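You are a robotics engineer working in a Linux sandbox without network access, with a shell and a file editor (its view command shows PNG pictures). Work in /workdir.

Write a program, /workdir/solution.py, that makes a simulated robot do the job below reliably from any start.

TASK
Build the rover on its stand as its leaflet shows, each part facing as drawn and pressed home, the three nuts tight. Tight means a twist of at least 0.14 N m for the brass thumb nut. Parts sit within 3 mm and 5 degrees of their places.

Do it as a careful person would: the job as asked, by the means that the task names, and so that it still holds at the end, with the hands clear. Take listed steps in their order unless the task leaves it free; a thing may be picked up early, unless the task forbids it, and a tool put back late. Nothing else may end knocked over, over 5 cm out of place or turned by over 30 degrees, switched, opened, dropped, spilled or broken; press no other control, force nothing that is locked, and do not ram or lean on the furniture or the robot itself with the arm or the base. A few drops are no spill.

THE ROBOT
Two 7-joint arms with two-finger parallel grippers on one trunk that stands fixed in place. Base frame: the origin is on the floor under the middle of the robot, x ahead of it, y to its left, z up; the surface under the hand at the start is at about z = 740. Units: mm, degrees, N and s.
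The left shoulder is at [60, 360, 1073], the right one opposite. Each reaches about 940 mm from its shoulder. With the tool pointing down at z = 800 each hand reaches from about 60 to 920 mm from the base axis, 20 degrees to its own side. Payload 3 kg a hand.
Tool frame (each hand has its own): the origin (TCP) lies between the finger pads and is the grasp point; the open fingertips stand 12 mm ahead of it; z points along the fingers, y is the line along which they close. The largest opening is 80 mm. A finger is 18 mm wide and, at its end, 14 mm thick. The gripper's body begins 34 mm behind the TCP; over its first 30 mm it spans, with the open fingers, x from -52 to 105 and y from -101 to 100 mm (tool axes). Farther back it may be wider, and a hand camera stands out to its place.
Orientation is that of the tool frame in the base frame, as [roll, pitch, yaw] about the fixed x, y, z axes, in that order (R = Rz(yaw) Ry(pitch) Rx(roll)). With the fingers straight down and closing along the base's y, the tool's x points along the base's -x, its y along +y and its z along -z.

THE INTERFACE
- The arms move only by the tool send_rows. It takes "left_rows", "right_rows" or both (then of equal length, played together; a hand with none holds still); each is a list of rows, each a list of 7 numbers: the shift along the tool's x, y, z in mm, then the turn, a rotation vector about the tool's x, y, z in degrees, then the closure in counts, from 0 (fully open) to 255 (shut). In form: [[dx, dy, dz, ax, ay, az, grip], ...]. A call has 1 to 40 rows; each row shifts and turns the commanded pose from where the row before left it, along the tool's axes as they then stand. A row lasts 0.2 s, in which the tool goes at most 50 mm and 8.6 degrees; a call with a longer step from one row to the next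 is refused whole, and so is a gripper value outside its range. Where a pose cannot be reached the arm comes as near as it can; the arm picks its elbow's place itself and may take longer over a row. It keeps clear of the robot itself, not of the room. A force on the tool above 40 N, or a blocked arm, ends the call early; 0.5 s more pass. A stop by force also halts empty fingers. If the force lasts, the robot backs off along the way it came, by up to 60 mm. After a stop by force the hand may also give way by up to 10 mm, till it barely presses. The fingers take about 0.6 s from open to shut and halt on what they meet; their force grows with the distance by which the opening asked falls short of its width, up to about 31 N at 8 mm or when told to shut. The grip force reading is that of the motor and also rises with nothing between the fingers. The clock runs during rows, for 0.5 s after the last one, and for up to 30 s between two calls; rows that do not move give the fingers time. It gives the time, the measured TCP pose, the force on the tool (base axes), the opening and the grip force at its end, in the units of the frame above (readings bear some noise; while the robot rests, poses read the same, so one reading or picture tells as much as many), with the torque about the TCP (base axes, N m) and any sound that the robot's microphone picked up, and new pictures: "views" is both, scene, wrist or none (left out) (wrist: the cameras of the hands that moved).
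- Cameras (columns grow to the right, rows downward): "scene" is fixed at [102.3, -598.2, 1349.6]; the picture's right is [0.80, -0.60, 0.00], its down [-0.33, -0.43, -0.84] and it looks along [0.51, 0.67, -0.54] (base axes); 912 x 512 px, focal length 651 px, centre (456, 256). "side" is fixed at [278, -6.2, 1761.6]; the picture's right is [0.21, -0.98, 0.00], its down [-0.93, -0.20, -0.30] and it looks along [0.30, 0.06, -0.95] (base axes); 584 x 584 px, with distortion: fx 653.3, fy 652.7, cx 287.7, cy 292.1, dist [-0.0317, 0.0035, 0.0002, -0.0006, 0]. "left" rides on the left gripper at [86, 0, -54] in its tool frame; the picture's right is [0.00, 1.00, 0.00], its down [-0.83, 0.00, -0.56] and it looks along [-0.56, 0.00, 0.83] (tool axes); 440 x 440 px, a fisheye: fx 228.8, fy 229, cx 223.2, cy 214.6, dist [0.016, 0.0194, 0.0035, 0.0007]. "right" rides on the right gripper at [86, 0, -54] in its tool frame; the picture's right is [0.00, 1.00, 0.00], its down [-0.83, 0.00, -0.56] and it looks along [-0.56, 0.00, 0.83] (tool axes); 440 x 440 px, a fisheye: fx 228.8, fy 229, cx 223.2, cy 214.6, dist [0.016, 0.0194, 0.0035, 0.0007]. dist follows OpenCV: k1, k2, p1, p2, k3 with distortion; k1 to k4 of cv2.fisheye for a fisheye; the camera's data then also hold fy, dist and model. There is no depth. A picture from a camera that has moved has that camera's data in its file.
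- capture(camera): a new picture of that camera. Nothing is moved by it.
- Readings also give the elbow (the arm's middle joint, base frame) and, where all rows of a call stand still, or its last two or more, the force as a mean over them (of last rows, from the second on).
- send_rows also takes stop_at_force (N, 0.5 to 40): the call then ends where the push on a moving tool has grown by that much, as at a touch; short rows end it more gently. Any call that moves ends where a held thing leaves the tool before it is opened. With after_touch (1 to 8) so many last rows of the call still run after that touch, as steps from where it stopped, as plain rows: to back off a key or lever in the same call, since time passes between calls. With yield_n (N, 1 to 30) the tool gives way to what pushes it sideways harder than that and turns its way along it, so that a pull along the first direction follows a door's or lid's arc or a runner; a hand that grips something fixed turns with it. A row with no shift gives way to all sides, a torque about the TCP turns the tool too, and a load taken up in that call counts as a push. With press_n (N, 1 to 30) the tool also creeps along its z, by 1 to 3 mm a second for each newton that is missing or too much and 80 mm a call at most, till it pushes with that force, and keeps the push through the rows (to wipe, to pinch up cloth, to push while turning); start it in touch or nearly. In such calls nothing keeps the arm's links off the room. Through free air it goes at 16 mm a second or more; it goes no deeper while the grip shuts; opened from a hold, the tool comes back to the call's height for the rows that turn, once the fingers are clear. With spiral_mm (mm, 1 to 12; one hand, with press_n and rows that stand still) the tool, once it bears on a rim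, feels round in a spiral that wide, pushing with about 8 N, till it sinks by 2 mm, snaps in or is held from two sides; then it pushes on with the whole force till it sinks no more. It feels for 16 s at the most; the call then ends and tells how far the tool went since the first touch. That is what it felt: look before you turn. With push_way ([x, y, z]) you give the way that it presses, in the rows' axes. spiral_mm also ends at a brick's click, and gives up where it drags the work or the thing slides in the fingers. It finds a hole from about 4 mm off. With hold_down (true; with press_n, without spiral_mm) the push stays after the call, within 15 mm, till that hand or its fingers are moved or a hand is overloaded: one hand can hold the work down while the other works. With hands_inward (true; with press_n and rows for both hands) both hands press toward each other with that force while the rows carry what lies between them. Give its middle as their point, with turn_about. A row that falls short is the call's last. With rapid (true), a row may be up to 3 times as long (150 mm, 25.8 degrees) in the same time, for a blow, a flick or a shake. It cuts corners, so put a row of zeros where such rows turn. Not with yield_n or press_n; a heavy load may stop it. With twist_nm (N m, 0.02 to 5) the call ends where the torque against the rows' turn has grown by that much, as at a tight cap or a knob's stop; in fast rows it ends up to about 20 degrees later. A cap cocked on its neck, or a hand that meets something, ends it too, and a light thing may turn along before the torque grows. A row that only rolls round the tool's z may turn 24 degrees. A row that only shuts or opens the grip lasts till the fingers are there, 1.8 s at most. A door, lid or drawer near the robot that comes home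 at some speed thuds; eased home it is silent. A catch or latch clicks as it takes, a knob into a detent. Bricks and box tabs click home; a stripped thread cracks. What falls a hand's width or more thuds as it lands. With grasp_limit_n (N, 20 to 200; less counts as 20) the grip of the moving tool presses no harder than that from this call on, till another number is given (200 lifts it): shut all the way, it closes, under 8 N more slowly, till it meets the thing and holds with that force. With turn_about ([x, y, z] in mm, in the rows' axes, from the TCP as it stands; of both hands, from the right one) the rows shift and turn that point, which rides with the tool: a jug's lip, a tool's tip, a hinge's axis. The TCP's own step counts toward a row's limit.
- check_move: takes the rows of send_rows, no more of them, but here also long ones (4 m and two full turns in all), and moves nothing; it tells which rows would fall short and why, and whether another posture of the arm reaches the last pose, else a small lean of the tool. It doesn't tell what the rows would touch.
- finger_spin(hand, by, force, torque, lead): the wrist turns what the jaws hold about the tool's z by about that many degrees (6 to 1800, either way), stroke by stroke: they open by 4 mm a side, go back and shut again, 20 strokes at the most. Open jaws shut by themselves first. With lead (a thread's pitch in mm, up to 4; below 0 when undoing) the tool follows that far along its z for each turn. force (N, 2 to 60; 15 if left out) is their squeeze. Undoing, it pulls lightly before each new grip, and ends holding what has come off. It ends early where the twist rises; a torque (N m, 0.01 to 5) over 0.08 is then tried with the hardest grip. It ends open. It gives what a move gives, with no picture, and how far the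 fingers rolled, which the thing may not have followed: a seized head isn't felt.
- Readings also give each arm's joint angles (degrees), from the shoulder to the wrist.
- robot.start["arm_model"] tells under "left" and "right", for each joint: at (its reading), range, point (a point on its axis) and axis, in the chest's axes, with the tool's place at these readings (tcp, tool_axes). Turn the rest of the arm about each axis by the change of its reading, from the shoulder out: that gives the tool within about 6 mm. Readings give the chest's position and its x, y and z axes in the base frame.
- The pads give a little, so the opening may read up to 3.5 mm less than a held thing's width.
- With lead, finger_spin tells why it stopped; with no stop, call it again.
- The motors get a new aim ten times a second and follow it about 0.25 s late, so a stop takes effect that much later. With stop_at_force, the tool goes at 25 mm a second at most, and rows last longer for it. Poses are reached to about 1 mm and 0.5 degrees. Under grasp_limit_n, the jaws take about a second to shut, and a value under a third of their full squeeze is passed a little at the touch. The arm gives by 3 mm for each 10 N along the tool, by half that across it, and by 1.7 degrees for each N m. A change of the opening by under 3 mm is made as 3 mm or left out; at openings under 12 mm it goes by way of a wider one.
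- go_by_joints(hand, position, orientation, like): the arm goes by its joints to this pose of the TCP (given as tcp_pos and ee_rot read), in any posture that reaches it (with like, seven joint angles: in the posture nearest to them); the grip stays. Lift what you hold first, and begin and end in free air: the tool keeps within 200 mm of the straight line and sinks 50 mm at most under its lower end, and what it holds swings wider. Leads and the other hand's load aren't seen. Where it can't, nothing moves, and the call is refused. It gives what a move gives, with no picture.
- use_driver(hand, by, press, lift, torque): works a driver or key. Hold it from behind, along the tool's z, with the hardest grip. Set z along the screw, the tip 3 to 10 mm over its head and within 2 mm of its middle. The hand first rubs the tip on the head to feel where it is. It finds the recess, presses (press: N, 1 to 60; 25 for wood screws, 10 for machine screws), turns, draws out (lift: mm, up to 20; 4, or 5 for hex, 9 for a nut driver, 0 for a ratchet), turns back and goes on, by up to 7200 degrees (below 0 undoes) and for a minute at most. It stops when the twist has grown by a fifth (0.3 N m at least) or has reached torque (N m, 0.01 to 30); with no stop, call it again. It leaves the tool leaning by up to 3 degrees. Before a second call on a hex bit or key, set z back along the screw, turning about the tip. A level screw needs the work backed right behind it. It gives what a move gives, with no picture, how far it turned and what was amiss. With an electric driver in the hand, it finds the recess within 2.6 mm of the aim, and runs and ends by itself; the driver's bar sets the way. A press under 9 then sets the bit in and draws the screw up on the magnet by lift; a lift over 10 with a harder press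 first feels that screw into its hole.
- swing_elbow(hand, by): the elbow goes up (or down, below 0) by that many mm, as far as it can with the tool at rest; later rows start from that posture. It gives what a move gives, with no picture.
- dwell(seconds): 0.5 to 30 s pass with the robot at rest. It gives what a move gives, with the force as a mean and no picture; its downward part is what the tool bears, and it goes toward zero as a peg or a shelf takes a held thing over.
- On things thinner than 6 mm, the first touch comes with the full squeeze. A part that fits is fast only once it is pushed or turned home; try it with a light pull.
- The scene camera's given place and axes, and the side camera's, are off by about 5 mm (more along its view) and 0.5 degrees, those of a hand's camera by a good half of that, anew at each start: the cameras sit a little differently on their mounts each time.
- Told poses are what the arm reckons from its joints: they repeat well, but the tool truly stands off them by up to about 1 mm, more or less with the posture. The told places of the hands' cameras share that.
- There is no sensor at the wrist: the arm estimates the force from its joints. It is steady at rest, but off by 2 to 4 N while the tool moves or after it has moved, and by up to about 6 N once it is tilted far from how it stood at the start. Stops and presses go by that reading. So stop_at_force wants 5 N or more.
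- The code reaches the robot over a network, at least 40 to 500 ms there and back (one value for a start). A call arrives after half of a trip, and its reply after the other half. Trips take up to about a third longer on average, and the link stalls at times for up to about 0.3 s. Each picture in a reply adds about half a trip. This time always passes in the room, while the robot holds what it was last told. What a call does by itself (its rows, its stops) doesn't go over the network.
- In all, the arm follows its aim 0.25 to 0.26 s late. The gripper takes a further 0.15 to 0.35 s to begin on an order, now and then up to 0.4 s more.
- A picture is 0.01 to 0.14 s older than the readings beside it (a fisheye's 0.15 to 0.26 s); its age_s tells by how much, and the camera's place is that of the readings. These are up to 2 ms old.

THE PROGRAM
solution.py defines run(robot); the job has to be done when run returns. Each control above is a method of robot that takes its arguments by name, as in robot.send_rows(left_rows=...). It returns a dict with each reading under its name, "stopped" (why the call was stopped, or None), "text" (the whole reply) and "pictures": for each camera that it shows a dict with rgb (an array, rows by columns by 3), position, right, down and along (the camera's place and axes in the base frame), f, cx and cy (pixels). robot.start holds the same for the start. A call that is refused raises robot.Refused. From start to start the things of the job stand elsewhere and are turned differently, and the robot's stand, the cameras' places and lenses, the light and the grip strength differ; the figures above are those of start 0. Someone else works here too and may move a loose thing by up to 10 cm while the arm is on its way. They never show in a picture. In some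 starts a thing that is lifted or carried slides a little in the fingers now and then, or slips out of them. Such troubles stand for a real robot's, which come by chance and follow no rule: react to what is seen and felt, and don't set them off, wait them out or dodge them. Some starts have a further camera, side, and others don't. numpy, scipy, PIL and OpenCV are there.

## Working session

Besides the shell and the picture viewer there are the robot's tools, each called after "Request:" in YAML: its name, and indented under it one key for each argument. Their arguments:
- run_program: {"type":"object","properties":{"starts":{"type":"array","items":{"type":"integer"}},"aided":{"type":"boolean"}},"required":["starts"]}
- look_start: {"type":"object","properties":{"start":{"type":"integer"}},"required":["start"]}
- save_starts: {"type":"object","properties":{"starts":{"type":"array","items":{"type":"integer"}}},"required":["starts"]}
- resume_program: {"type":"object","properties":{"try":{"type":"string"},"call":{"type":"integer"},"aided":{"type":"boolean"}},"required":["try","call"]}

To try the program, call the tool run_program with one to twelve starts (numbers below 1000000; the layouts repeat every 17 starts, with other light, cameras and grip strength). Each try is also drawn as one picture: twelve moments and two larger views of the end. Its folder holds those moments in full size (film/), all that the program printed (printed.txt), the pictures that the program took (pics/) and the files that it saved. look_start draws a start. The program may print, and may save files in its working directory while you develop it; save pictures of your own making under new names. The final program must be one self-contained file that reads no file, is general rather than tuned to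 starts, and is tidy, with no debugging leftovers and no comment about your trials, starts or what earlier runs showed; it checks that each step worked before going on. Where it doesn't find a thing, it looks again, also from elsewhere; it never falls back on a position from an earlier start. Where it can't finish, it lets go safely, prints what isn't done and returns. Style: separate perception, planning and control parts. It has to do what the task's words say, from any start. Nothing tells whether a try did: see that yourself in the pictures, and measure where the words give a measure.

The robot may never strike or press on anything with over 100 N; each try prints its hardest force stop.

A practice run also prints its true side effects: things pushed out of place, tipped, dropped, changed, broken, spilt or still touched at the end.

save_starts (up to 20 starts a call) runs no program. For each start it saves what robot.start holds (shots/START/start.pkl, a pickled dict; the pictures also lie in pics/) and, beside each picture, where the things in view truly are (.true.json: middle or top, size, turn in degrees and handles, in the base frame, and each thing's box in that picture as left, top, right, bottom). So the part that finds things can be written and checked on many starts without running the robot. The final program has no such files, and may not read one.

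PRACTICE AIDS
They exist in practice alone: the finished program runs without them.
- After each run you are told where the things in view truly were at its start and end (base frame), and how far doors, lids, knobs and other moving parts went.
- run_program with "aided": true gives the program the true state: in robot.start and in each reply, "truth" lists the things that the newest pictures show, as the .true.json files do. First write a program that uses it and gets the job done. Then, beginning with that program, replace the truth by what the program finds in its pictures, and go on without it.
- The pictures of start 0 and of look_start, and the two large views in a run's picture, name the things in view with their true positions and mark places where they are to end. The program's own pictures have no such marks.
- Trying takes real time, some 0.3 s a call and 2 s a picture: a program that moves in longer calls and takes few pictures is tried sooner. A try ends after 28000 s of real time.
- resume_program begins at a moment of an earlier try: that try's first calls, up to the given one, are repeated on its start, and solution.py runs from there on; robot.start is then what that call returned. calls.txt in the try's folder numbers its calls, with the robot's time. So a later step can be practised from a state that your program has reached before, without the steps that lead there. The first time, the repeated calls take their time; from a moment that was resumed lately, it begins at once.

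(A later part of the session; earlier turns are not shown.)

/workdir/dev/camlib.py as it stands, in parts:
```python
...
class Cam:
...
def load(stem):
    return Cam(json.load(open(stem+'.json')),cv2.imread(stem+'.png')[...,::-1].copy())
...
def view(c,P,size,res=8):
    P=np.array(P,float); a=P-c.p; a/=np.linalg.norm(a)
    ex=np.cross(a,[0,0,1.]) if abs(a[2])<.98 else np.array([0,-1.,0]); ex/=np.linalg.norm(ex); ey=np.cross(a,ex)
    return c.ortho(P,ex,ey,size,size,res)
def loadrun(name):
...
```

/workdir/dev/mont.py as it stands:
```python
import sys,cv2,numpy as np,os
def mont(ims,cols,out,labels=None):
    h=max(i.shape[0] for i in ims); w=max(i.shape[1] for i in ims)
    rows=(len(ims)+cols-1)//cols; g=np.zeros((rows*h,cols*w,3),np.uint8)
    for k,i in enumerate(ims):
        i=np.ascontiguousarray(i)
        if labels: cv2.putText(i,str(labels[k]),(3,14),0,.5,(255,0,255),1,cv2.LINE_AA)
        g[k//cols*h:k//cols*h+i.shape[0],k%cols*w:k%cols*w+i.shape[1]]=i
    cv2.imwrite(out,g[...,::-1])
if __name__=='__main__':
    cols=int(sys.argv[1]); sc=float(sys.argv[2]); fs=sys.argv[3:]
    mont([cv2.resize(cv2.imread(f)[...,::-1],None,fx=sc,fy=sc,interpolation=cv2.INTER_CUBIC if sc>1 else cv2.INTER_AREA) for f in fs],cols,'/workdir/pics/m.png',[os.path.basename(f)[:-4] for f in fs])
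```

```bash
cd /workdir && ls -la --time-style=full-iso runs/007_start0 runs/007_start17; ls -l --time-style=full-iso runs/007_start0/pics | sed -n '2p;$p';ls -l --time-style=full-iso runs/007_start17/pics | sed -n '2p;$p'; sed -E "s/\"(left|right) joints allow[^\"]*\",? ?//; s/'stops so far[^']*',? ?//; s/\"stopped in row[^\"]*\"//; s/stopped in row ([0-9]+) [^|]*changed[^|]*/row\1 /; s/stop=None //; s/\| \[\]//" runs/007_start0/printed.txt | grep -v 'at pick\|hover\|open:' | cut -c1-330
```

```text
runs/007_start0:
total 49652
drwxr-xr-x 4 agent agent     4096 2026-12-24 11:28:34.896388197 +0000 .
drwxr-xr-x 9 agent agent     4096 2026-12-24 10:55:13.624303786 +0000 ..
-rw-r--r-- 1 agent agent     8552 1970-01-01 00:00:00.000000000 +0000 calls.txt
drwxr-xr-x 2 agent agent     4096 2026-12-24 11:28:34.860388195 +0000 film
-rw-r--r-- 1 agent agent  1333349 1970-01-01 00:00:00.000000000 +0000 film.png
-rw-r--r-- 1 agent agent 49424823 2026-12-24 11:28:04.264386905 +0000 log.pkl
drwxr-xr-x 2 agent agent    12288 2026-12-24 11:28:04.228313618 +0000 pics
-rw-r--r-- 1 agent agent    31051 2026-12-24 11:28:01.706173794 +0000 printed.txt
-rw-r--r-- 1 agent agent     5134 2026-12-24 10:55:11.917918143 +0000 solution.py

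runs/007_start17:
total 49688
drwxr-xr-x 4 agent agent     4096 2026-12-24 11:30:19.468392607 +0000 .
drwxr-xr-x 9 agent agent     4096 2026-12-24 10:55:13.624303786 +0000 ..
-rw-r--r-- 1 agent agent     8691 1970-01-01 00:00:00.000000000 +0000 calls.txt
drwxr-xr-x 2 agent agent     4096 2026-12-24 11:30:19.436392606 +0000 film
-rw-r--r-- 1 agent agent  1367227 1970-01-01 00:00:00.000000000 +0000 film.png
-rw-r--r-- 1 agent agent 49424823 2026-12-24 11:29:44.296391124 +0000 log.pkl
drwxr-xr-x 2 agent agent    12288 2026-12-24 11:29:44.257624215 +0000 pics
-rw-r--r-- 1 agent agent    33536 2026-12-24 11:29:41.520989757 +0000 printed.txt
-rw-r--r-- 1 agent agent     5134 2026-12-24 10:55:13.631798989 +0000 solution.py
-rw-r--r-- 1 agent agent    264 1970-01-01 00:00:00.000000000 +0000 000_left.json
-rw-r--r-- 1 agent agent 245720 1970-01-01 00:00:00.000000000 +0000 446_left.png
-rw-r--r-- 1 agent agent    267 1970-01-01 00:00:00.000000000 +0000 000_left.json
-rw-r--r-- 1 agent agent 219508 1970-01-01 00:00:00.000000000 +0000 455_left.png
== 0 battery left
  shut: t=18 off=[ 0.3  0.2 -1. ] F=[0.2 0.5 1.4] T=[-0.15  0.04  0.06] w=12.9 g=30.9 
  down: t=28 off=[-0.5 -0.1  2.9] F=[-2.2  0.  -1.5] T=[-0.1  -0.16  0.25] w=12.9 g=31.7 stop=row5 
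  press: t=30 off=[ 0.4 -0.7 -2.2] F=[-11.7   5.7  25.6] T=[0.03 0.09 0.26] w=12.9 g=31.0 | ['heard: snap']
== 1 battery left
  shut: t=46 off=[ 0.2  0.2 -0.1] F=[-0.2  0.4  0.3] T=[ 0.03 -0.15  0.24] w=12.9 g=31.3 
  down: t=56 off=[-0.2  0.1  3.8] F=[-0.2  0.3  0.9] T=[-0.05 -0.01  0.29] w=12.9 g=30.7 stop=row5 
  press: t=58 off=[ 0.1 -0.7 -2.2] F=[-10.8   6.1  24.4] T=[-0.02 -0.02  0.36] w=12.9 g=30.6 | ['heard: snap']
== 2 bumper left
  shut: t=75 off=[0.1 0.9 0.2] F=[2.1 7.3 2.6] T=[-0.48  0.13 -0.05] w=55.2 g=31.1 
  down: t=86 off=[ 0.6  0.3 12.8] F=[-0.6 -1.7  0.7] T=[ 0.2  -0.06  0.26] w=55.2 g=31.0 stop=row3 
  spiral: t=95 off=[-6.2 -0.6  6.9] F=[-0.9 -0.4  2.5] T=[ 0.15 -0.03  0.18] w=55.2 g=30.6 stop=stopped in row 3 (left hand): it sank and bears again, or is held from two sides; the commanded pose is now the measured one | ['the left tool went since the first touch: [-6.8, -0.8, -5.1]', 'stopped in row 3 (left hand): it sank and
  press: t=97 off=[-6.  -0.7  5.8] F=[-10.    5.9  26.2] T=[0.27 0.08 0.2 ] w=55.2 g=31.0 | ['heard: snap']
== 3 yellow motor left
  shut: t=109 off=[ 0.2  0.1 -0.2] F=[-0.5  0.6  0.1] T=[-0.07 -0.19  0.17] w=18.5 g=31.2 
  down: t=122 off=[1.1 0.  5.7] F=[-0.5  0.8  2.3] T=[-0.12 -0.11  0.23] w=18.5 g=31.2 stop=row4 
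  spiral: t=134 off=[-0.7  0.5 -0.3] F=[-0.5 -0.2  1.8] T=[ 0.02 -0.39  0.39] w=18.5 g=31.3 stop=stopped in row 3 (left hand): it sank and bears again, or is held from two sides; the commanded pose is now the measured one | ['the left tool went since the first touch: [-1.7, 0.5, -6.0]', 'heard: snap', 'stopped in row 3 (left han
  press: t=137 off=[-0.5  0.4 -0.4] F=[-12.7   5.3  25.8] T=[ 0.08 -0.13  0.35] w=18.5 g=31.1 
== 4 blue motor right
  shut: t=156 off=[-0.8  0.3 -0.1] F=[ 0.5  0.6 -0.3] T=[ 0.09 -0.06 -0.02] w=18.5 g=30.6 
  down: t=166 off=[ 0.2 -0.1  5.1] F=[-0.6 -0.6  0.3] T=[ 0.09 -0.13 -0.11] w=18.5 g=30.6 stop=row4 
  spiral: t=175 off=[-1.5  1.1  1.2] F=[-0.8  0.5 -1.7] T=[ 0.13 -0.16 -0.14] w=18.5 g=30.9 stop=stopped in row 3 (right hand): it sank and bears again, or is held from two sides; the commanded pose is now the measured one | ['the right tool went since the first touch: [-1.7, 1.1, -3.9]', 'stopped in row 3 (right hand): it sank 
  press: t=177 off=[-0.1  0.9 -0.1] F=[-13.8  -7.1  26.6] T=[ 0.06 -0.19  0.07] w=18.5 g=30.9 | ['heard: snap']
== 5 sleeve right
  shut: t=192 off=[ 0.2 -0.1  0.2] F=[-0.8  0.  -1.3] T=[ 0.15 -0.11 -0.06] w=13.4 g=30.6 
  down: t=200 off=[ 0.4 -0.1  0. ] F=[0.4 1.2 0.8] T=[-0.01 -0.08 -0.03] w=13.4 g=31.4 
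  press: t=202 off=[0.9 0.3 0. ] F=[-3.1 -2.2 10.6] T=[-0.1  -0.01 -0.02] w=13.4 g=31.1 
== 6 sleeve right
  shut: t=217 off=[-0.1 -0.4  0.3] F=[-0.4 -0.4  0.2] T=[ 0.17 -0.18 -0.1 ] w=13.2 g=30.5 
  down: t=226 off=[ 0.4  0.4 36.2] F=[1.  0.8 1.1] T=[-0.04 -0.01 -0.12] w=13.2 g=30.8 stop=row4 
  press: t=228 off=[-0.2  0.2 24.6] F=[0.3 0.6 2. ] T=[ 0.01 -0.08  0.09] w=13.2 g=31.1 
== 7 sleeve left
  shut: t=244 off=[0.2 0.2 0. ] F=[0.4 0.  0. ] T=[ 0.   -0.04  0.11] w=13.4 g=31.1 
  down: t=254 off=[ 0.1 -0.1 36. ] F=[-0.8 -0.4  2.4] T=[0.   0.02 0.22] w=13.4 g=31.4 stop=row4 
  press: t=256 off=[ 0.  -0.2 35.7] F=[-4.   1.1  9.8] T=[0.04 0.11 0.23] w=13.4 g=31.1 
== 8 deck left
  shut: t=267 off=[ 0.6 -0.2  1. ] F=[-1.3  0.   0.9] T=[ 0.05 -0.19  0.19] w=19.3 g=30.9 
  down: t=278 off=[ 0.  -0.2  9.4] F=[-2.   1.2  2.2] T=[-0.14 -0.08  0.09] w=19.3 g=30.9 stop=row3 
  spiral: t=281 off=[-0.3 -0.4  1. ] F=[-1.   0.2 -0.2] T=[-0.18 -0.14  0.03] w=19.3 g=31.1 stop=stopped in row 3 (left hand): it sank and bears again, or is held from two sides; the commanded pose is now the measured one | ['the left tool went since the first touch: [0.0, -0.3, -8.4]', 'stopped in row 3 (left hand): it sank and
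  press: t=283 off=[-0.2 -0.7  0.9] F=[-6.   2.8 11. ] T=[-0.12 -0.02  0.04] w=19.3 g=31.1 
== 9 nut right
  shut: t=302 off=[0.5 0.8 1.4] F=[-3.5 -0.2 11. ] T=[ 1.11 -0.24  0.25] w=20.7 g=31.1 
  down: t=312 off=[-0.1 -0.2  8. ] F=[-0.7  1.   1.2] T=[ 0.16 -0.07 -0.07] w=20.7 g=30.5 stop=row4 
  spiral: t=316 off=[ 0.4 -0.1  7.9] F=[-2.   1.  -0.7] T=[-0.04 -0.31 -0.22] w=20.7 g=30.2 stop=stopped in row 3 (right hand): it sank and bears again, or is held from two sides; the commanded pose is now the measured one | ['the right tool went since the first touch: [0.5, 0.2, 0.0]', 'stopped in row 3 (right hand): it sank an
  spin: t=364 off=[-0.4 -0.4  5.5] F=[-0.9  1.7 -0.7] T=[ 0.04 -0.25 -0.01] w=32.8 g=0.1 | ['fingers rolled: 720.0', 'strokes: 5']
  spin: t=413 off=[-1.  -0.9  2.8] F=[-0.2  1.2 -0.1] T=[-0.01 -0.18 -0.02] w=32.8 g=0.1 | ['fingers rolled: 720.0', 'strokes: 5']
  spin: t=463 off=[-1.3 -0.6  1.5] F=[ 0.  -0.3 -0.4] T=[ 0.17 -0.15 -0.08] w=32.8 g=0.1 | ['fingers rolled: 720.0', 'strokes: 5']
  spin: t=512 off=[-1.  -1.1  1.2] F=[ 0.1  1.9 -0.8] T=[-0.01 -0.23 -0.15] w=33.6 g=0.0 stop=the twist at the wrist rose to the torque asked for | ['fingers rolled: 319.0', 'strokes: 6', 'stopped: the twist at the wrist rose to the torque asked for']
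== 10 nut right
  shut: t=526 off=[ 0.3  0.3 -0.2] F=[ 0.   0.9 -2.5] T=[0.   0.01 0.11] w=20.4 g=31.0 
  down: t=535 off=[-0.1 -0.1  6.1] F=[-0.8  1.8 -2.4] T=[-0.05 -0.09  0.15] w=20.4 g=31.5 stop=row4 
  spin: t=585 off=[-0.4 -0.7  4. ] F=[ 0.   1.2 -0.4] T=[ 0.   -0.24 -0.09] w=32.8 g=0.0 | ['fingers rolled: 720.0', 'strokes: 6']
  spin: t=634 off=[ 0.3 -0.5  2.1] F=[0.6 1.6 0.5] T=[-0.11  0.09 -0.12] w=32.8 g=0.0 | ['fingers rolled: 720.0', 'strokes: 6']
  spin: t=685 off=[-0.6  0.1  0.4] F=[ 0.3  0.4 -1.2] T=[ 0.21 -0.16  0.02] w=32.8 g=0.1 | ['fingers rolled: 720.0', 'strokes: 6']
  spin: t=697 off=[-1.6  0.2  0.4] F=[0.2 1.5 0.5] T=[ 0.01 -0.14 -0.1 ] w=32.8 g=0.0 stop=the twist at the wrist rose to the torque asked for | ['fingers rolled: 2.0', 'strokes: 2', 'stopped: the twist at the wrist rose to the torque asked for']
== 11 nut right
  shut: t=710 off=[0.2 0.1 0. ] F=[-0.9  0.7 -0.5] T=[ 0.11 -0.17 -0.28] w=20.7 g=31.4 
  down: t=722 off=[0.3 0.2 6.9] F=[ 0.   0.4 -1.1] T=[ 0.1  -0.18 -0.04] w=20.7 g=30.6 stop=row4 
  spin: t=770 off=[-0.2  0.2  4.6] F=[0.7 0.1 0.3] T=[ 0.2  -0.04  0.  ] w=32.8 g=0.0 | ['fingers rolled: 720.0', 'strokes: 5']
  spin: t=820 off=[ 0.2 -0.2  2. ] F=[-1.3  0.4  1.7] T=[-0.08 -0.27 -0.05] w=32.8 g=0.0 | ['fingers rolled: 720.0', 'strokes: 5']
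  spin: t=869 off=[ 0.1 -0.5  1.5] F=[0.6 2.6 0.8] T=[-0.12 -0.07  0.02] w=32.8 g=0.2 | ['fingers rolled: 720.0', 'strokes: 5']
  spin: t=937 off=[1.2 0.  1.5] F=[ 2.9  3.1 -1.5] T=[-0.19  0.36 -0.01] w=32.8 g=0.0 | ['fingers rolled: 720.0', 'strokes: 7']
== 12 sensor left
  shut: t=954 off=[-0.4  0.   0.3] F=[-0.4 -0.4  1.4] T=[-0.05 -0.09 -0.06] w=43.4 g=30.4 
  down: t=963 off=[-0.4  0.1  7.1] F=[0.5 1.  1.1] T=[0.1  0.04 0.21] w=43.4 g=31.1 stop=row3 
  spiral: t=970 off=[-2.8  0.1  7.1] F=[0.1 1.1 2.2] T=[-0.04  0.07  0.1 ] w=43.4 g=30.6 stop=stopped in row 3 (left hand): it sank and bears again, or is held from two sides; the commanded pose is now the measured one | ['the left tool went since the first touch: [-2.5, -0.1, 0.1]', 'stopped in row 3 (left hand): it sank and be
  press: t=972 off=[-2.7  0.1  7. ] F=[-9.6  7.  25.9] T=[0.11 0.27 0.08] w=43.4 g=30.8 
== 13 driver right
  shut: t=992 off=[ 0.   0.  -0.1] F=[-1.3  1.  -1.7] T=[-0.1  -0.24 -0.11] w=33.3 g=31.2 
  down: t=1002 off=[0.2 0.4 5.7] F=[ 0.8  0.9 -0.8] T=[ 0.09 -0.14 -0.14] w=33.3 g=31.0 stop=row4 
  spiral: t=1010 off=[ 0.3 -0.3  1.7] F=[-0.6  0.2  1.6] T=[ 0.   -0.2  -0.14] w=33.3 g=30.9 stop=stopped in row 3 (right hand): it sank and bears again, or is held from two sides; the commanded pose is now the measured one | ['the right tool went since the first touch: [0.3, -0.4, 0.2]', 'stopped in row 3 (right hand): it sank 
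  press: t=1012 off=[0.3 0.2 0.6] F=[-11.1  -5.   26.8] T=[-0.24  0.16 -0.16] w=33.3 g=31.3 | ['heard: snap', ]
== 14 radio right
  shut: t=1030 off=[ 0.1 -0.4  0.1] F=[-0.6 -2.7  0.3] T=[ 0.11 -0.09 -0.32] w=33.3 g=30.2 
  down: t=1043 off=[-0.1 -0.1  8.6] F=[1.4 3.5 1.1] T=[-0.02 -0.12 -0.06] w=32.8 g=31.4 stop=row3 
  spiral: t=1049 off=[0.1 1.2 7.9] F=[0.2 1.2 0.2] T=[ 0.16 -0.07 -0.14] w=32.8 g=30.4 stop=stopped in row 3 (right hand): it sank and bears again, or is held from two sides; the commanded pose is now the measured one | ['the right tool went since the first touch: [0.3, 1.0, -0.7]', 'stopped in row 3 (right hand): it sank and be
  press: t=1051 off=[0.4 1.4 3.1] F=[-12.6  -5.   25.7] T=[0.   0.06 0.01] w=32.8 g=31.1 | ['heard: snap', ]
== wheel right
(502.2626747859037, 24.819129046000423, -98.067484196379) (657.1903023776593, 43.86945234827957, -80.59556611514898)
  shut: t=1066 off=[-0.2  0.1  0.5] F=[0.4 0.8 0.6] T=[ 0.01 -0.09 -0.1 ] w=54.9 g=30.8 
  in: t=1077 off=[-0.3 -1.2 -0.7] F=[-1.9 -0.8 -1.8] T=[ 0.03 -0.18 -0.06] w=54.9 g=30.7 stop=row6 
  press: t=1080 off=[ 0.  2. -1.] F=[-12.4 -24.7   2. ] T=[ 0.19 -0.18  0.01] w=54.9 g=31.1 | ['heard: snap', ]
== wheel left
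(488.07711340340285, 25.210231429241475, -104.61119586312128) (637.8829562103094, 41.98636962965996, -86.43935604917499)
  shut: t=1097 off=[-0.4  0.  -0.3] F=[0.2 1.9 1. ] T=[-0.03  0.1   0.23] w=54.9 g=30.2 
  in: t=1107 off=[ 0.   9.6 -1.3] F=[-3.3 -1.8 -1.8] T=[-0.02 -0.15  0.09] w=55.2 g=31.3 stop=row5 
  spiral: t=1125 off=[-0.3 -0.3 -0.2] F=[ 1.1  9.3 -2.1] T=[0.13 0.12 0.06] w=55.2 g=31.1 | ['the left tool went since the first touch: [-0.5, -1.1, 0.5]', ]
  press: t=1128 off=[ 0.  -1.6 -0.6] F=[-2.5 23.   0.4] T=[ 0.04  0.23 -0.01] w=55.2 g=31.2 | ['heard: snap', ]
```

View /workdir/runs/007_start0/film.png

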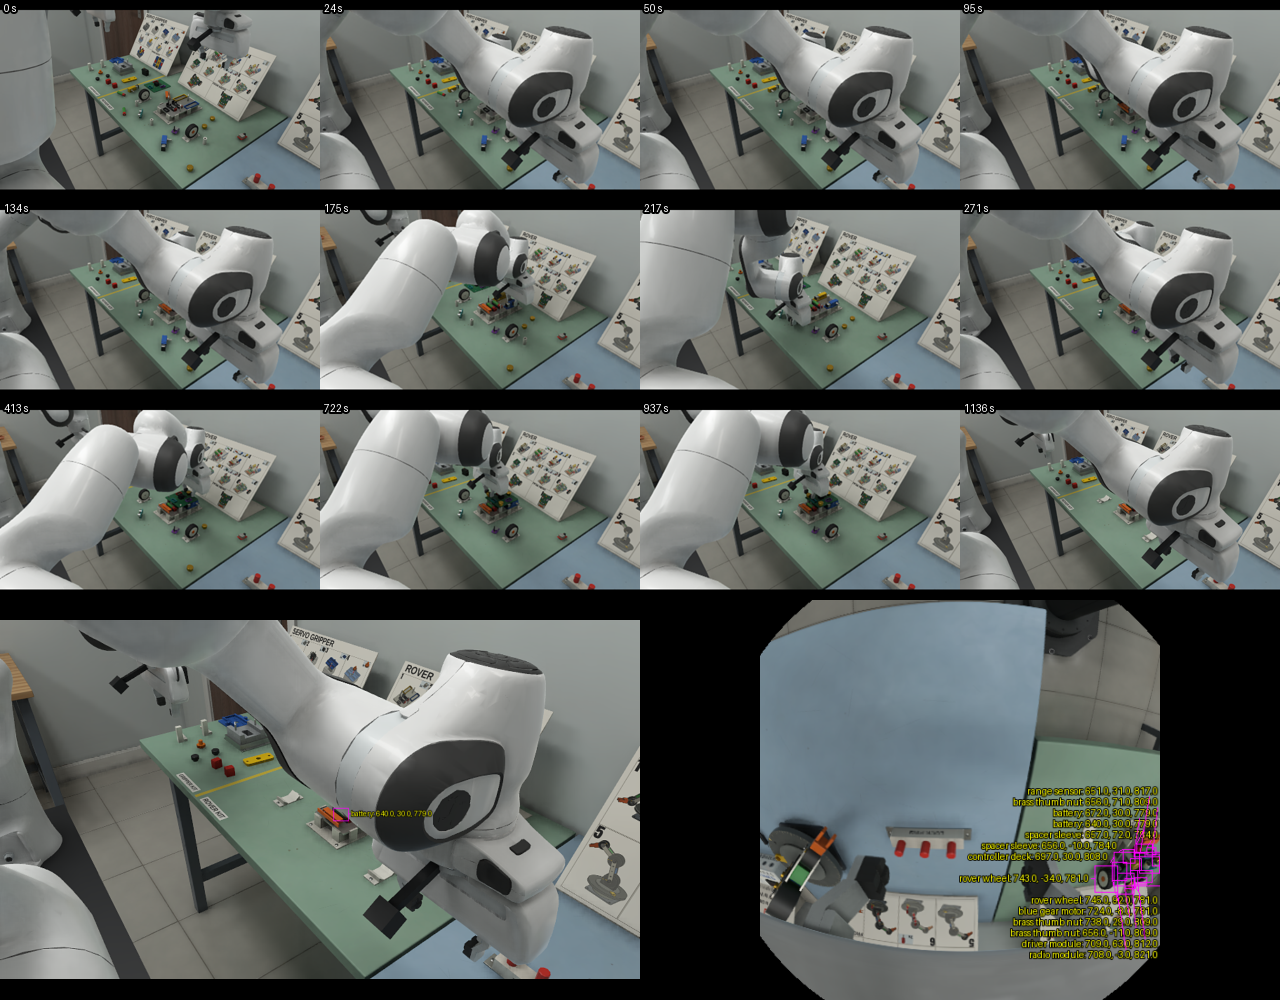

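```bash
cd /workdir
cat > dev/logview.py <<'E'
import sys,pickle,cv2,numpy as np,re,glob
sys.path.insert(0,'/workdir/dev')
from mont import mont
L=pickle.load(open(glob.glob('/workdir/runs/'+sys.argv[1]+'/log.pkl')[0],'rb'))
sel=[e for e in L if re.search(sys.argv[2],e['label'])]
mont([cv2.resize(e['pic']['rgb'][130:400,85:355],None,fx=1.45,fy=1.45,interpolation=cv2.INTER_CUBIC) for e in sel],4,'/workdir/pics/m.png',[e['label'] for e in sel])
E
python dev/logview.py 007_start0 '(bumper|sensor|radio|left wheel) (gripped|hover|pressed|after)'; sed -E "s/\"(left|right) joints allow[^\"]*\",? ?//; s/'stops so far[^']*',? ?//; s/\"stopped in row[^\"]*\"//; s/stopped in row ([0-9]+) [^|]*/row\1 /; s/stop=None //; s/\| \[\]//; s/T=\[[^]]*\]//; s/'stopped in[^']*'//" runs/007_start17/printed.txt | grep -v 'at pick\|hover\|open:\|shut' | cut -c1-200
```

```text
== 0 battery left
  down: t=33 off=[ 0.3 -0.7  9.8] F=[ 0.6  0.7 -0.2]  w=12.7 g=33.6 stop=row3 
  spiral: t=39 off=[-0.2  0.9  1.1] F=[-2.2  2.5 -0.5]  w=12.7 g=33.2 stop=row3 | ['the left tool went since the first touch: [-0.9, 1.9, -8.6]', ]
  press: t=40 off=[ 0.2  0.8 -2.3] F=[-2.3  2.3  2.1]  w=12.7 g=33.3 stop=row4 | ['heard: snap', ]
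== 1 battery left
  down: t=73 off=[-0.2 -0.1  3.5] F=[-0.9  2.1 -3.8]  w=12.5 g=33.0 stop=row5 
  press: t=76 off=[ 0.3 -0.2  0.2] F=[-11.9   9.7  27.2]  w=12.5 g=33.0 | ['heard: snap', ]
== 2 bumper left
  down: t=108 off=[ 2.6 -0.2 13.6] F=[-0.6  2.5 -1. ]  w=55.1 g=32.6 stop=row4 
  spiral: t=120 off=[5.2 1.4 9.5] F=[-1.9  3.   1.4]  w=55.1 g=33.0 stop=row3 | ['the left tool went since the first touch: [2.1, 1.8, -3.8]', ]
  press: t=123 off=[6.5 1.3 9.5] F=[-12.1  11.5  24.6]  w=55.1 g=32.7 
== 3 yellow motor left
  down: t=160 off=[0.4 0.  6. ] F=[-0.2  2.3 -0.7]  w=18.5 g=33.6 stop=row4 
  spiral: t=176 off=[-1.4 -0.   0.1] F=[ 1.1  1.8 -0.3]  w=18.7 g=32.9 stop=row3 | ['the left tool went since the first touch: [-2.3, -0.1, -5.8]', 'heard: snap', ]
  press: t=178 off=[-0.6 -0.6 -0.1] F=[-10.2   5.9  26.4]  w=18.5 g=33.5 
== 4 blue motor right
  down: t=216 off=[ 0.3 -0.1  4.4] F=[ 1.3 -1.5  1.9]  w=18.7 g=32.8 stop=row4 
  spiral: t=218 off=[-0.5 -0.1 -0.5] F=[ 2.1 -1.1  3.6]  w=18.7 g=33.0 stop=row3 | ['the right tool went since the first touch: [-0.8, 0.0, -4.8]', 'heard: snap', ]
  press: t=221 off=[-0.3  0.2 -0.6] F=[-8.4 -7.  25.5]  w=18.7 g=33.3 
== 5 sleeve right
  down: t=253 off=[-0.1  0.3 -0.2] F=[0.8 0.  4.9]  w=13.3 g=33.2 
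  press: t=255 off=[ 0.2  0.6 -0.2] F=[-1.  -1.2 10.2]  w=13.3 g=33.1 
== 6 sleeve right
  down: t=287 off=[-0.2  0.1 36. ] F=[ 0.3 -0.3  2.9]  w=13.3 g=33.1 stop=row4 
  press: t=289 off=[-0.2  0.1 23.6] F=[-0.3 -0.2  2.5]  w=13.3 g=33.0 
== 7 sleeve left
  down: t=328 off=[-0.2  0.5 -0.5] F=[-1.4  0.6 -0.5]  w=13.5 g=33.0 
  press: t=330 off=[ 0.2  0.2 -0.6] F=[-3.6  2.5  9.5]  w=13.5 g=33.1 
== 8 deck left
  down: t=363 off=[ 0.9 -0.9 10. ] F=[-1.9  1.8 -1.6]  w=19.2 g=32.7 stop=row4 
  spiral: t=367 off=[-1.7  0.2  0.2] F=[-1.6  2.8 -0.9]  w=19.2 g=33.2 stop=row3 | ['the left tool went since the first touch: [-1.7, 1.3, -9.8]', ]
  press: t=369 off=[-1.6  0.1  0.1] F=[-6.6  5.5  9.8]  w=19.2 g=33.0 
== 9 nut right
  down: t=406 off=[ 0.9 -0.1  7.7] F=[ 0.5 -1.2  0.9]  w=20.5 g=33.0 stop=row4 
  spiral: t=412 off=[-0.8 -1.2  7.6] F=[0.9 0.3 1.7]  w=20.5 g=32.8 stop=row3 | ['the right tool went since the first touch: [-1.5, -0.9, 0.0]', ]
  spin: t=462 off=[-0.5 -0.4  5.5] F=[ 0.1 -0.5 -0.6]  w=32.8 g=0.2 | ['fingers rolled: 720.0', 'strokes: 5']
  spin: t=512 off=[-1.3 -0.7  3.1] F=[ 0.9 -1.8  0. ]  w=32.8 g=0.0 | ['fingers rolled: 720.0', 'strokes: 5']
  spin: t=561 off=[-1.2 -0.7  0.4] F=[-0.4 -0.3  1.3]  w=32.8 g=0.0 | ['fingers rolled: 720.0', 'strokes: 5']
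  spin: t=600 off=[-2.3 -1.4 -0.3] F=[ 0.  -1.5  0.2]  w=32.8 g=0.1 stop=the twist at the wrist rose to the torque asked for | ['fingers rolled: 299.0', 'strokes: 4', 'stopped: the twist at the wrist 
== 10 nut right
  down: t=629 off=[-0.4 -0.1  5.7] F=[ 1.  -1.1  1.3]  w=20.3 g=32.9 stop=row4 
  spin: t=680 off=[-0.5 -0.5  3.5] F=[ 0.9 -2.   1.7]  w=32.8 g=0.0 | ['fingers rolled: 720.0', 'strokes: 6']
  spin: t=730 off=[-0.7 -0.4  2.2] F=[ 0.4 -1.3  0.1]  w=32.8 g=0.2 | ['fingers rolled: 720.0', 'strokes: 6']
  spin: t=780 off=[-1.2  0.   0.1] F=[ 1.2 -0.7  2.7]  w=32.5 g=0.0 | ['fingers rolled: 720.0', 'strokes: 6']
  spin: t=821 off=[-3.6  0.3  0.2] F=[ 0.7 -1.1  1.4]  w=33.5 g=0.0 stop=the twist at the wrist rose to the torque asked for | ['fingers rolled: 229.0', 'strokes: 5', 'stopped: the twist at the wrist 
== 11 nut right
  down: t=853 off=[-0.6 -0.   7.4] F=[ 0.5 -0.7  1.9]  w=20.5 g=32.6 stop=row3 
  spiral: t=859 off=[-0.1  0.9  7.2] F=[-0.8 -3.9  2.1]  w=20.5 g=33.3 stop=row3 | ['the right tool went since the first touch: [0.1, 1.0, 0.0]', ]
  spin: t=908 off=[-0.6  0.2  4.2] F=[ 1.2 -1.2  0. ]  w=33.0 g=0.1 | ['fingers rolled: 720.0', 'strokes: 5']
  spin: t=958 off=[0.  0.2 2.4] F=[ 0.4  0.  -0.4]  w=33.0 g=0.1 | ['fingers rolled: 720.0', 'strokes: 5']
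  spin: t=1007 off=[-0.5 -0.1 -0.4] F=[ 1.6 -1.5  1.1]  w=33.0 g=0.5 | ['fingers rolled: 720.0', 'strokes: 5']
  spin: t=1023 off=[ 1.2  0.5 -0.3] F=[ 0.9 -0.5 -0.6]  w=33.5 g=0.0 stop=the twist at the wrist rose to the torque asked for | ['fingers rolled: 42.0', 'strokes: 2', 'stopped: the twist at the wrist 
== 12 sensor left
  down: t=1057 off=[0.3 0.2 6.9] F=[-1.3  2.2 -0.1]  w=43.4 g=33.2 stop=row4 
  spiral: t=1066 off=[-3.7  0.3  6.8] F=[-1.5  3.1  1. ]  w=43.4 g=32.9 stop=row3 | ['the left tool went since the first touch: [-4.1, 0.1, 0.1]', ]
  press: t=1068 off=[-3.5  0.3  6.7] F=[-15.   10.7  26.1]  w=43.4 g=33.3 
== 13 driver right
  down: t=1107 off=[0.2 0.2 6.6] F=[ 1.5 -1.6  0.7]  w=32.8 g=32.9 stop=row4 
  spiral: t=1116 off=[-0.7 -0.8  2.5] F=[0.8 0.5 1.3]  w=32.8 g=33.4 stop=row3 | ['the right tool went since the first touch: [-1.0, -1.4, -3.7]', ]
  press: t=1119 off=[-0.3 -0.2  1.2] F=[-11.5  -8.2  25.9]  w=32.8 g=33.2 | ['heard: snap', ]
== 14 radio right
  down: t=1153 off=[ 0.4 -0.2  8.5] F=[ 0.  -0.4  0. ]  w=33.0 g=33.4 stop=row2 
  spiral: t=1156 off=[-1.  -0.1  0.3] F=[-0.6 -1.5  2.9]  w=33.0 g=32.8 stop=row3 | ['the right tool went since the first touch: [-0.5, -0.3, -8.1]', 'heard: snap', ]
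  press: t=1159 off=[-0.7  0.1  0. ] F=[-11.2  -8.2  25.4]  w=33.0 g=33.3 
== wheel right
(502.09767022739703, 24.824538761017447, -98.06820535663002) (657.0348696188178, 43.85983304988352, -80.60439583681983)
  in: t=1189 off=[-0.3  0.  -0.9] F=[ 0.1 -3.7 -0.8]  w=55.1 g=32.4 stop=row6 
  press: t=1192 off=[-0.2  1.5 -0.9] F=[ -9.3 -23.7   1.9]  w=55.1 g=32.9 | ['heard: snap', ]
== wheel left
(487.95683948441047, 25.215218713661198, -104.59022207620656) (637.7896484787346, 41.98589788538073, -86.42820081536615)
  in: t=1230 off=[ 0.1  9.  -0.8] F=[-1.2  3.6 -0.3]  w=55.1 g=32.7 stop=row5 
  press: t=1233 off=[ 0.  -1.6 -0.6] F=[-7.4 23.5  0. ]  w=55.1 g=33.0 | ['heard: snap', ]
```

View /workdir/pics/m.png

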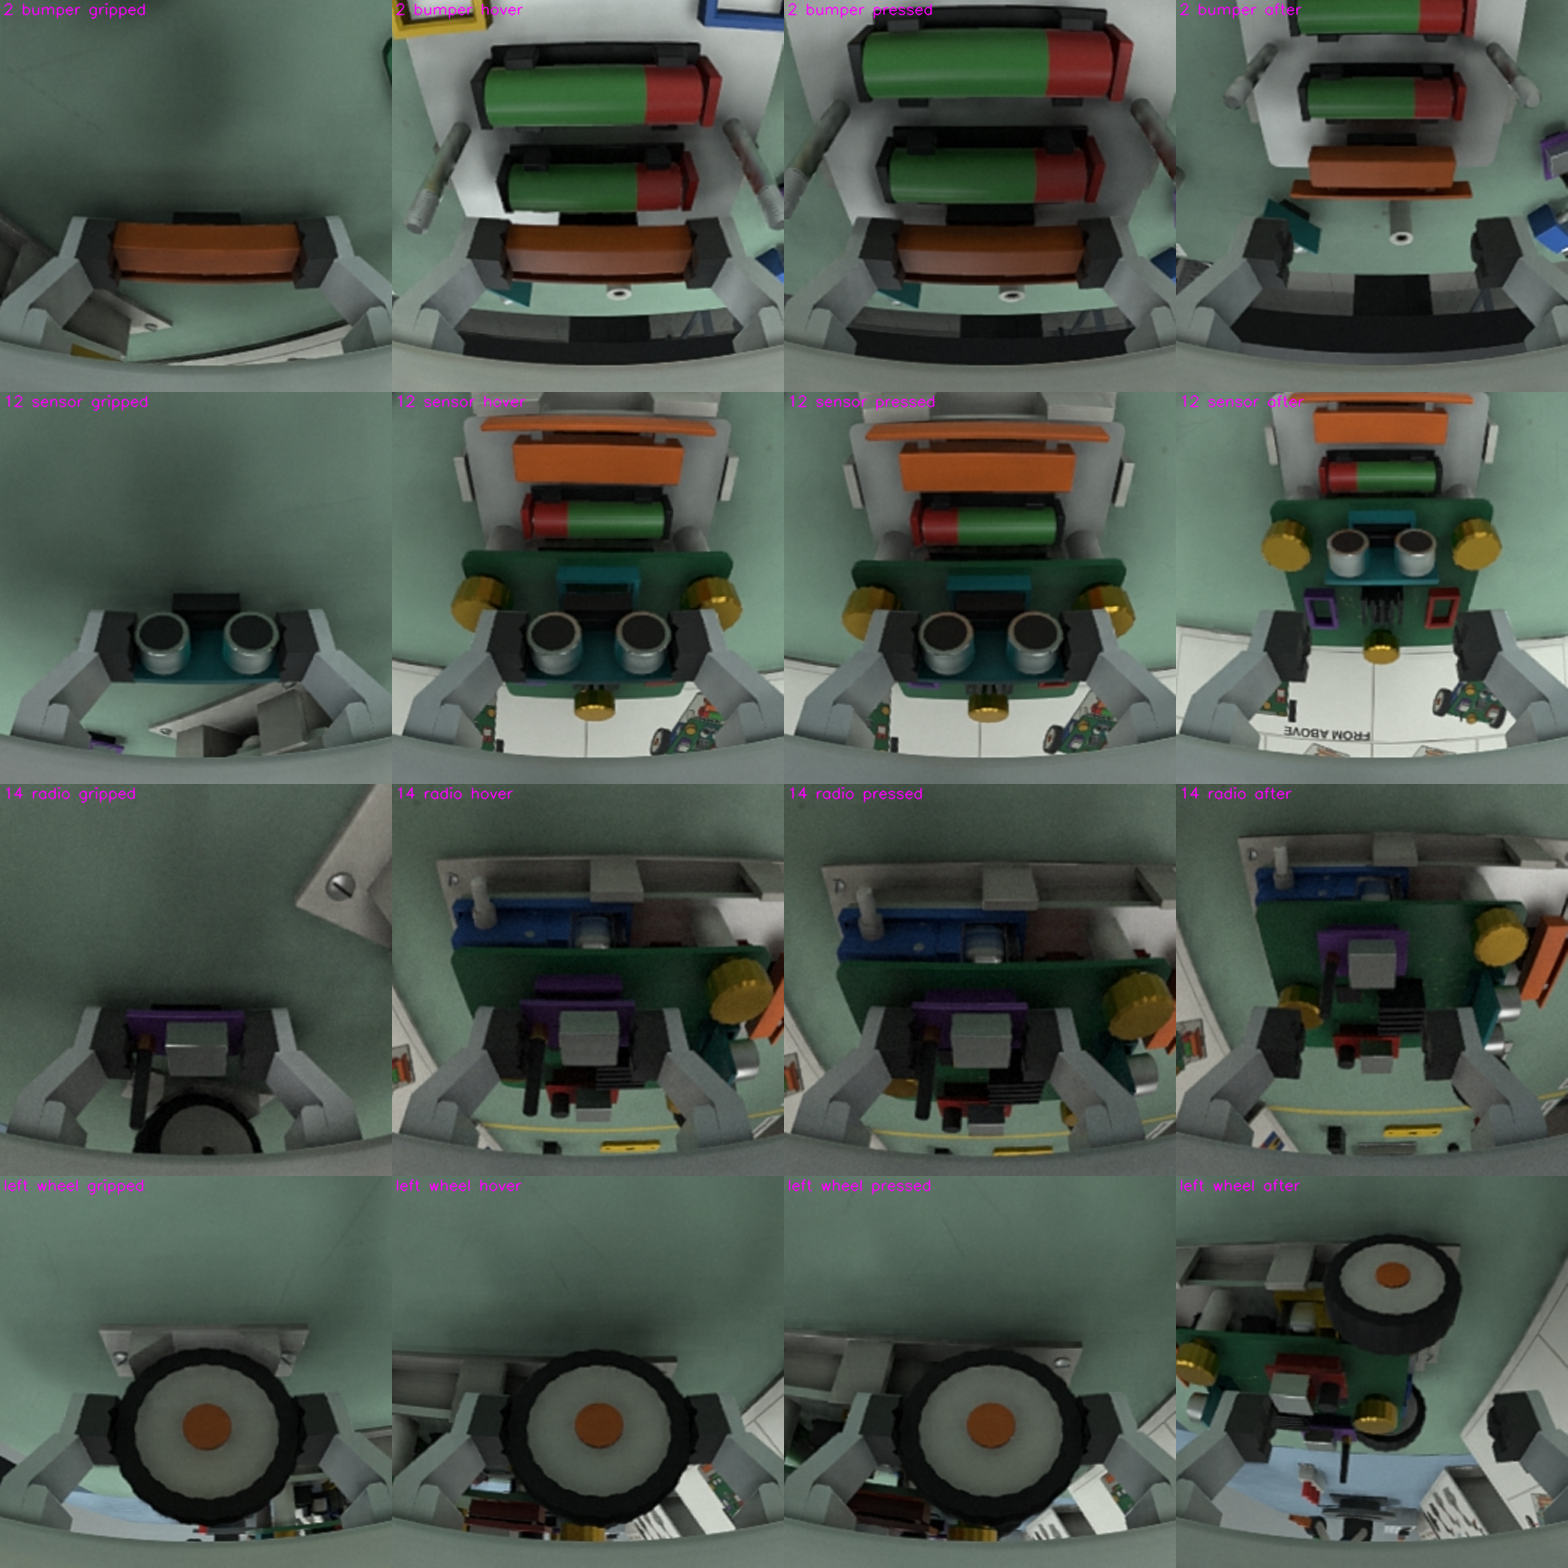

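```bash
cd /workdir && awk '$0 ~ /28[0-9]\.|29[0-9]\./' runs/007_start0/calls.txt; head -5 runs/007_start0/calls.txt; python - <<'E'
import pickle
print({t['name']:t['size'] for t in pickle.load(open('/workdir/dev/layouts.pkl','rb'))[0]})
E
cat > /tmp/v.py <<'E'
import sys,pickle; sys.path.insert(0,'/workdir/dev')
import camlib,numpy as np
from mont import mont
ims=[];lab=[]
for r in('007_start0','007_start17'):
  L=pickle.load(open(f'/workdir/runs/{r}/log.pkl','rb'))
  for e in L:
    p=dict(e['pic']); p['model']='fisheye'; c=camlib.Cam(p)
    if e['label']=='2 bumper before': ims.append(camlib.view(c,[711,152,750],100,3.9)); lab.append(e['label'])
    if e['label'] in('13 driver hover','14 radio after','5 sleeve after','left wheel after','right wheel after') : ims.append(camlib.view(c,[610,30,780],100,3.9)); lab.append(e['label'])
C=camlib.loadrun('006_')
for k in '054 056 057 059'.split(): ims.append(camlib.view(C[k],[711,152,750],100,3.9)); lab.append(k)
mont(ims,4,'/workdir/pics/m.png',lab)
E
python /tmp/v.py
```

```text
199 281.0 s send_rows
200 283.1 s send_rows
201 283.2 s capture
202 285.2 s send_rows
203 286.6 s send_rows
204 286.7 s capture
205 290.0 s send_rows
206 291.2 s send_rows
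207 295.2 s send_rows
208 295.2 s capture
209 296.2 s send_rows
210 297.4 s send_rows
211 298.5 s send_rows
212 299.7 s send_rows
1 2.0 s send_rows
2 4.5 s send_rows
3 5.9 s send_rows
4 10.7 s send_rows
5 10.8 s capture
{'controller deck': [100.0, 112.0, 21.0], 'spacer sleeve': [14.0, 14.0, 28.0], 'yellow gear motor': [19.0, 64.0, 22.0], 'rover wheel': [56.0, 56.0, 18.0], 'battery': [50.0, 14.0, 14.0], 'blue gear motor': [19.0, 64.0, 22.0], 'brass thumb nut': [22.0, 22.0, 16.0], 'driver module': [22.0, 34.0, 21.0], 'radio module': [22.0, 34.0, 40.0], 'range sensor': [44.0, 14.0, 29.0]}
```

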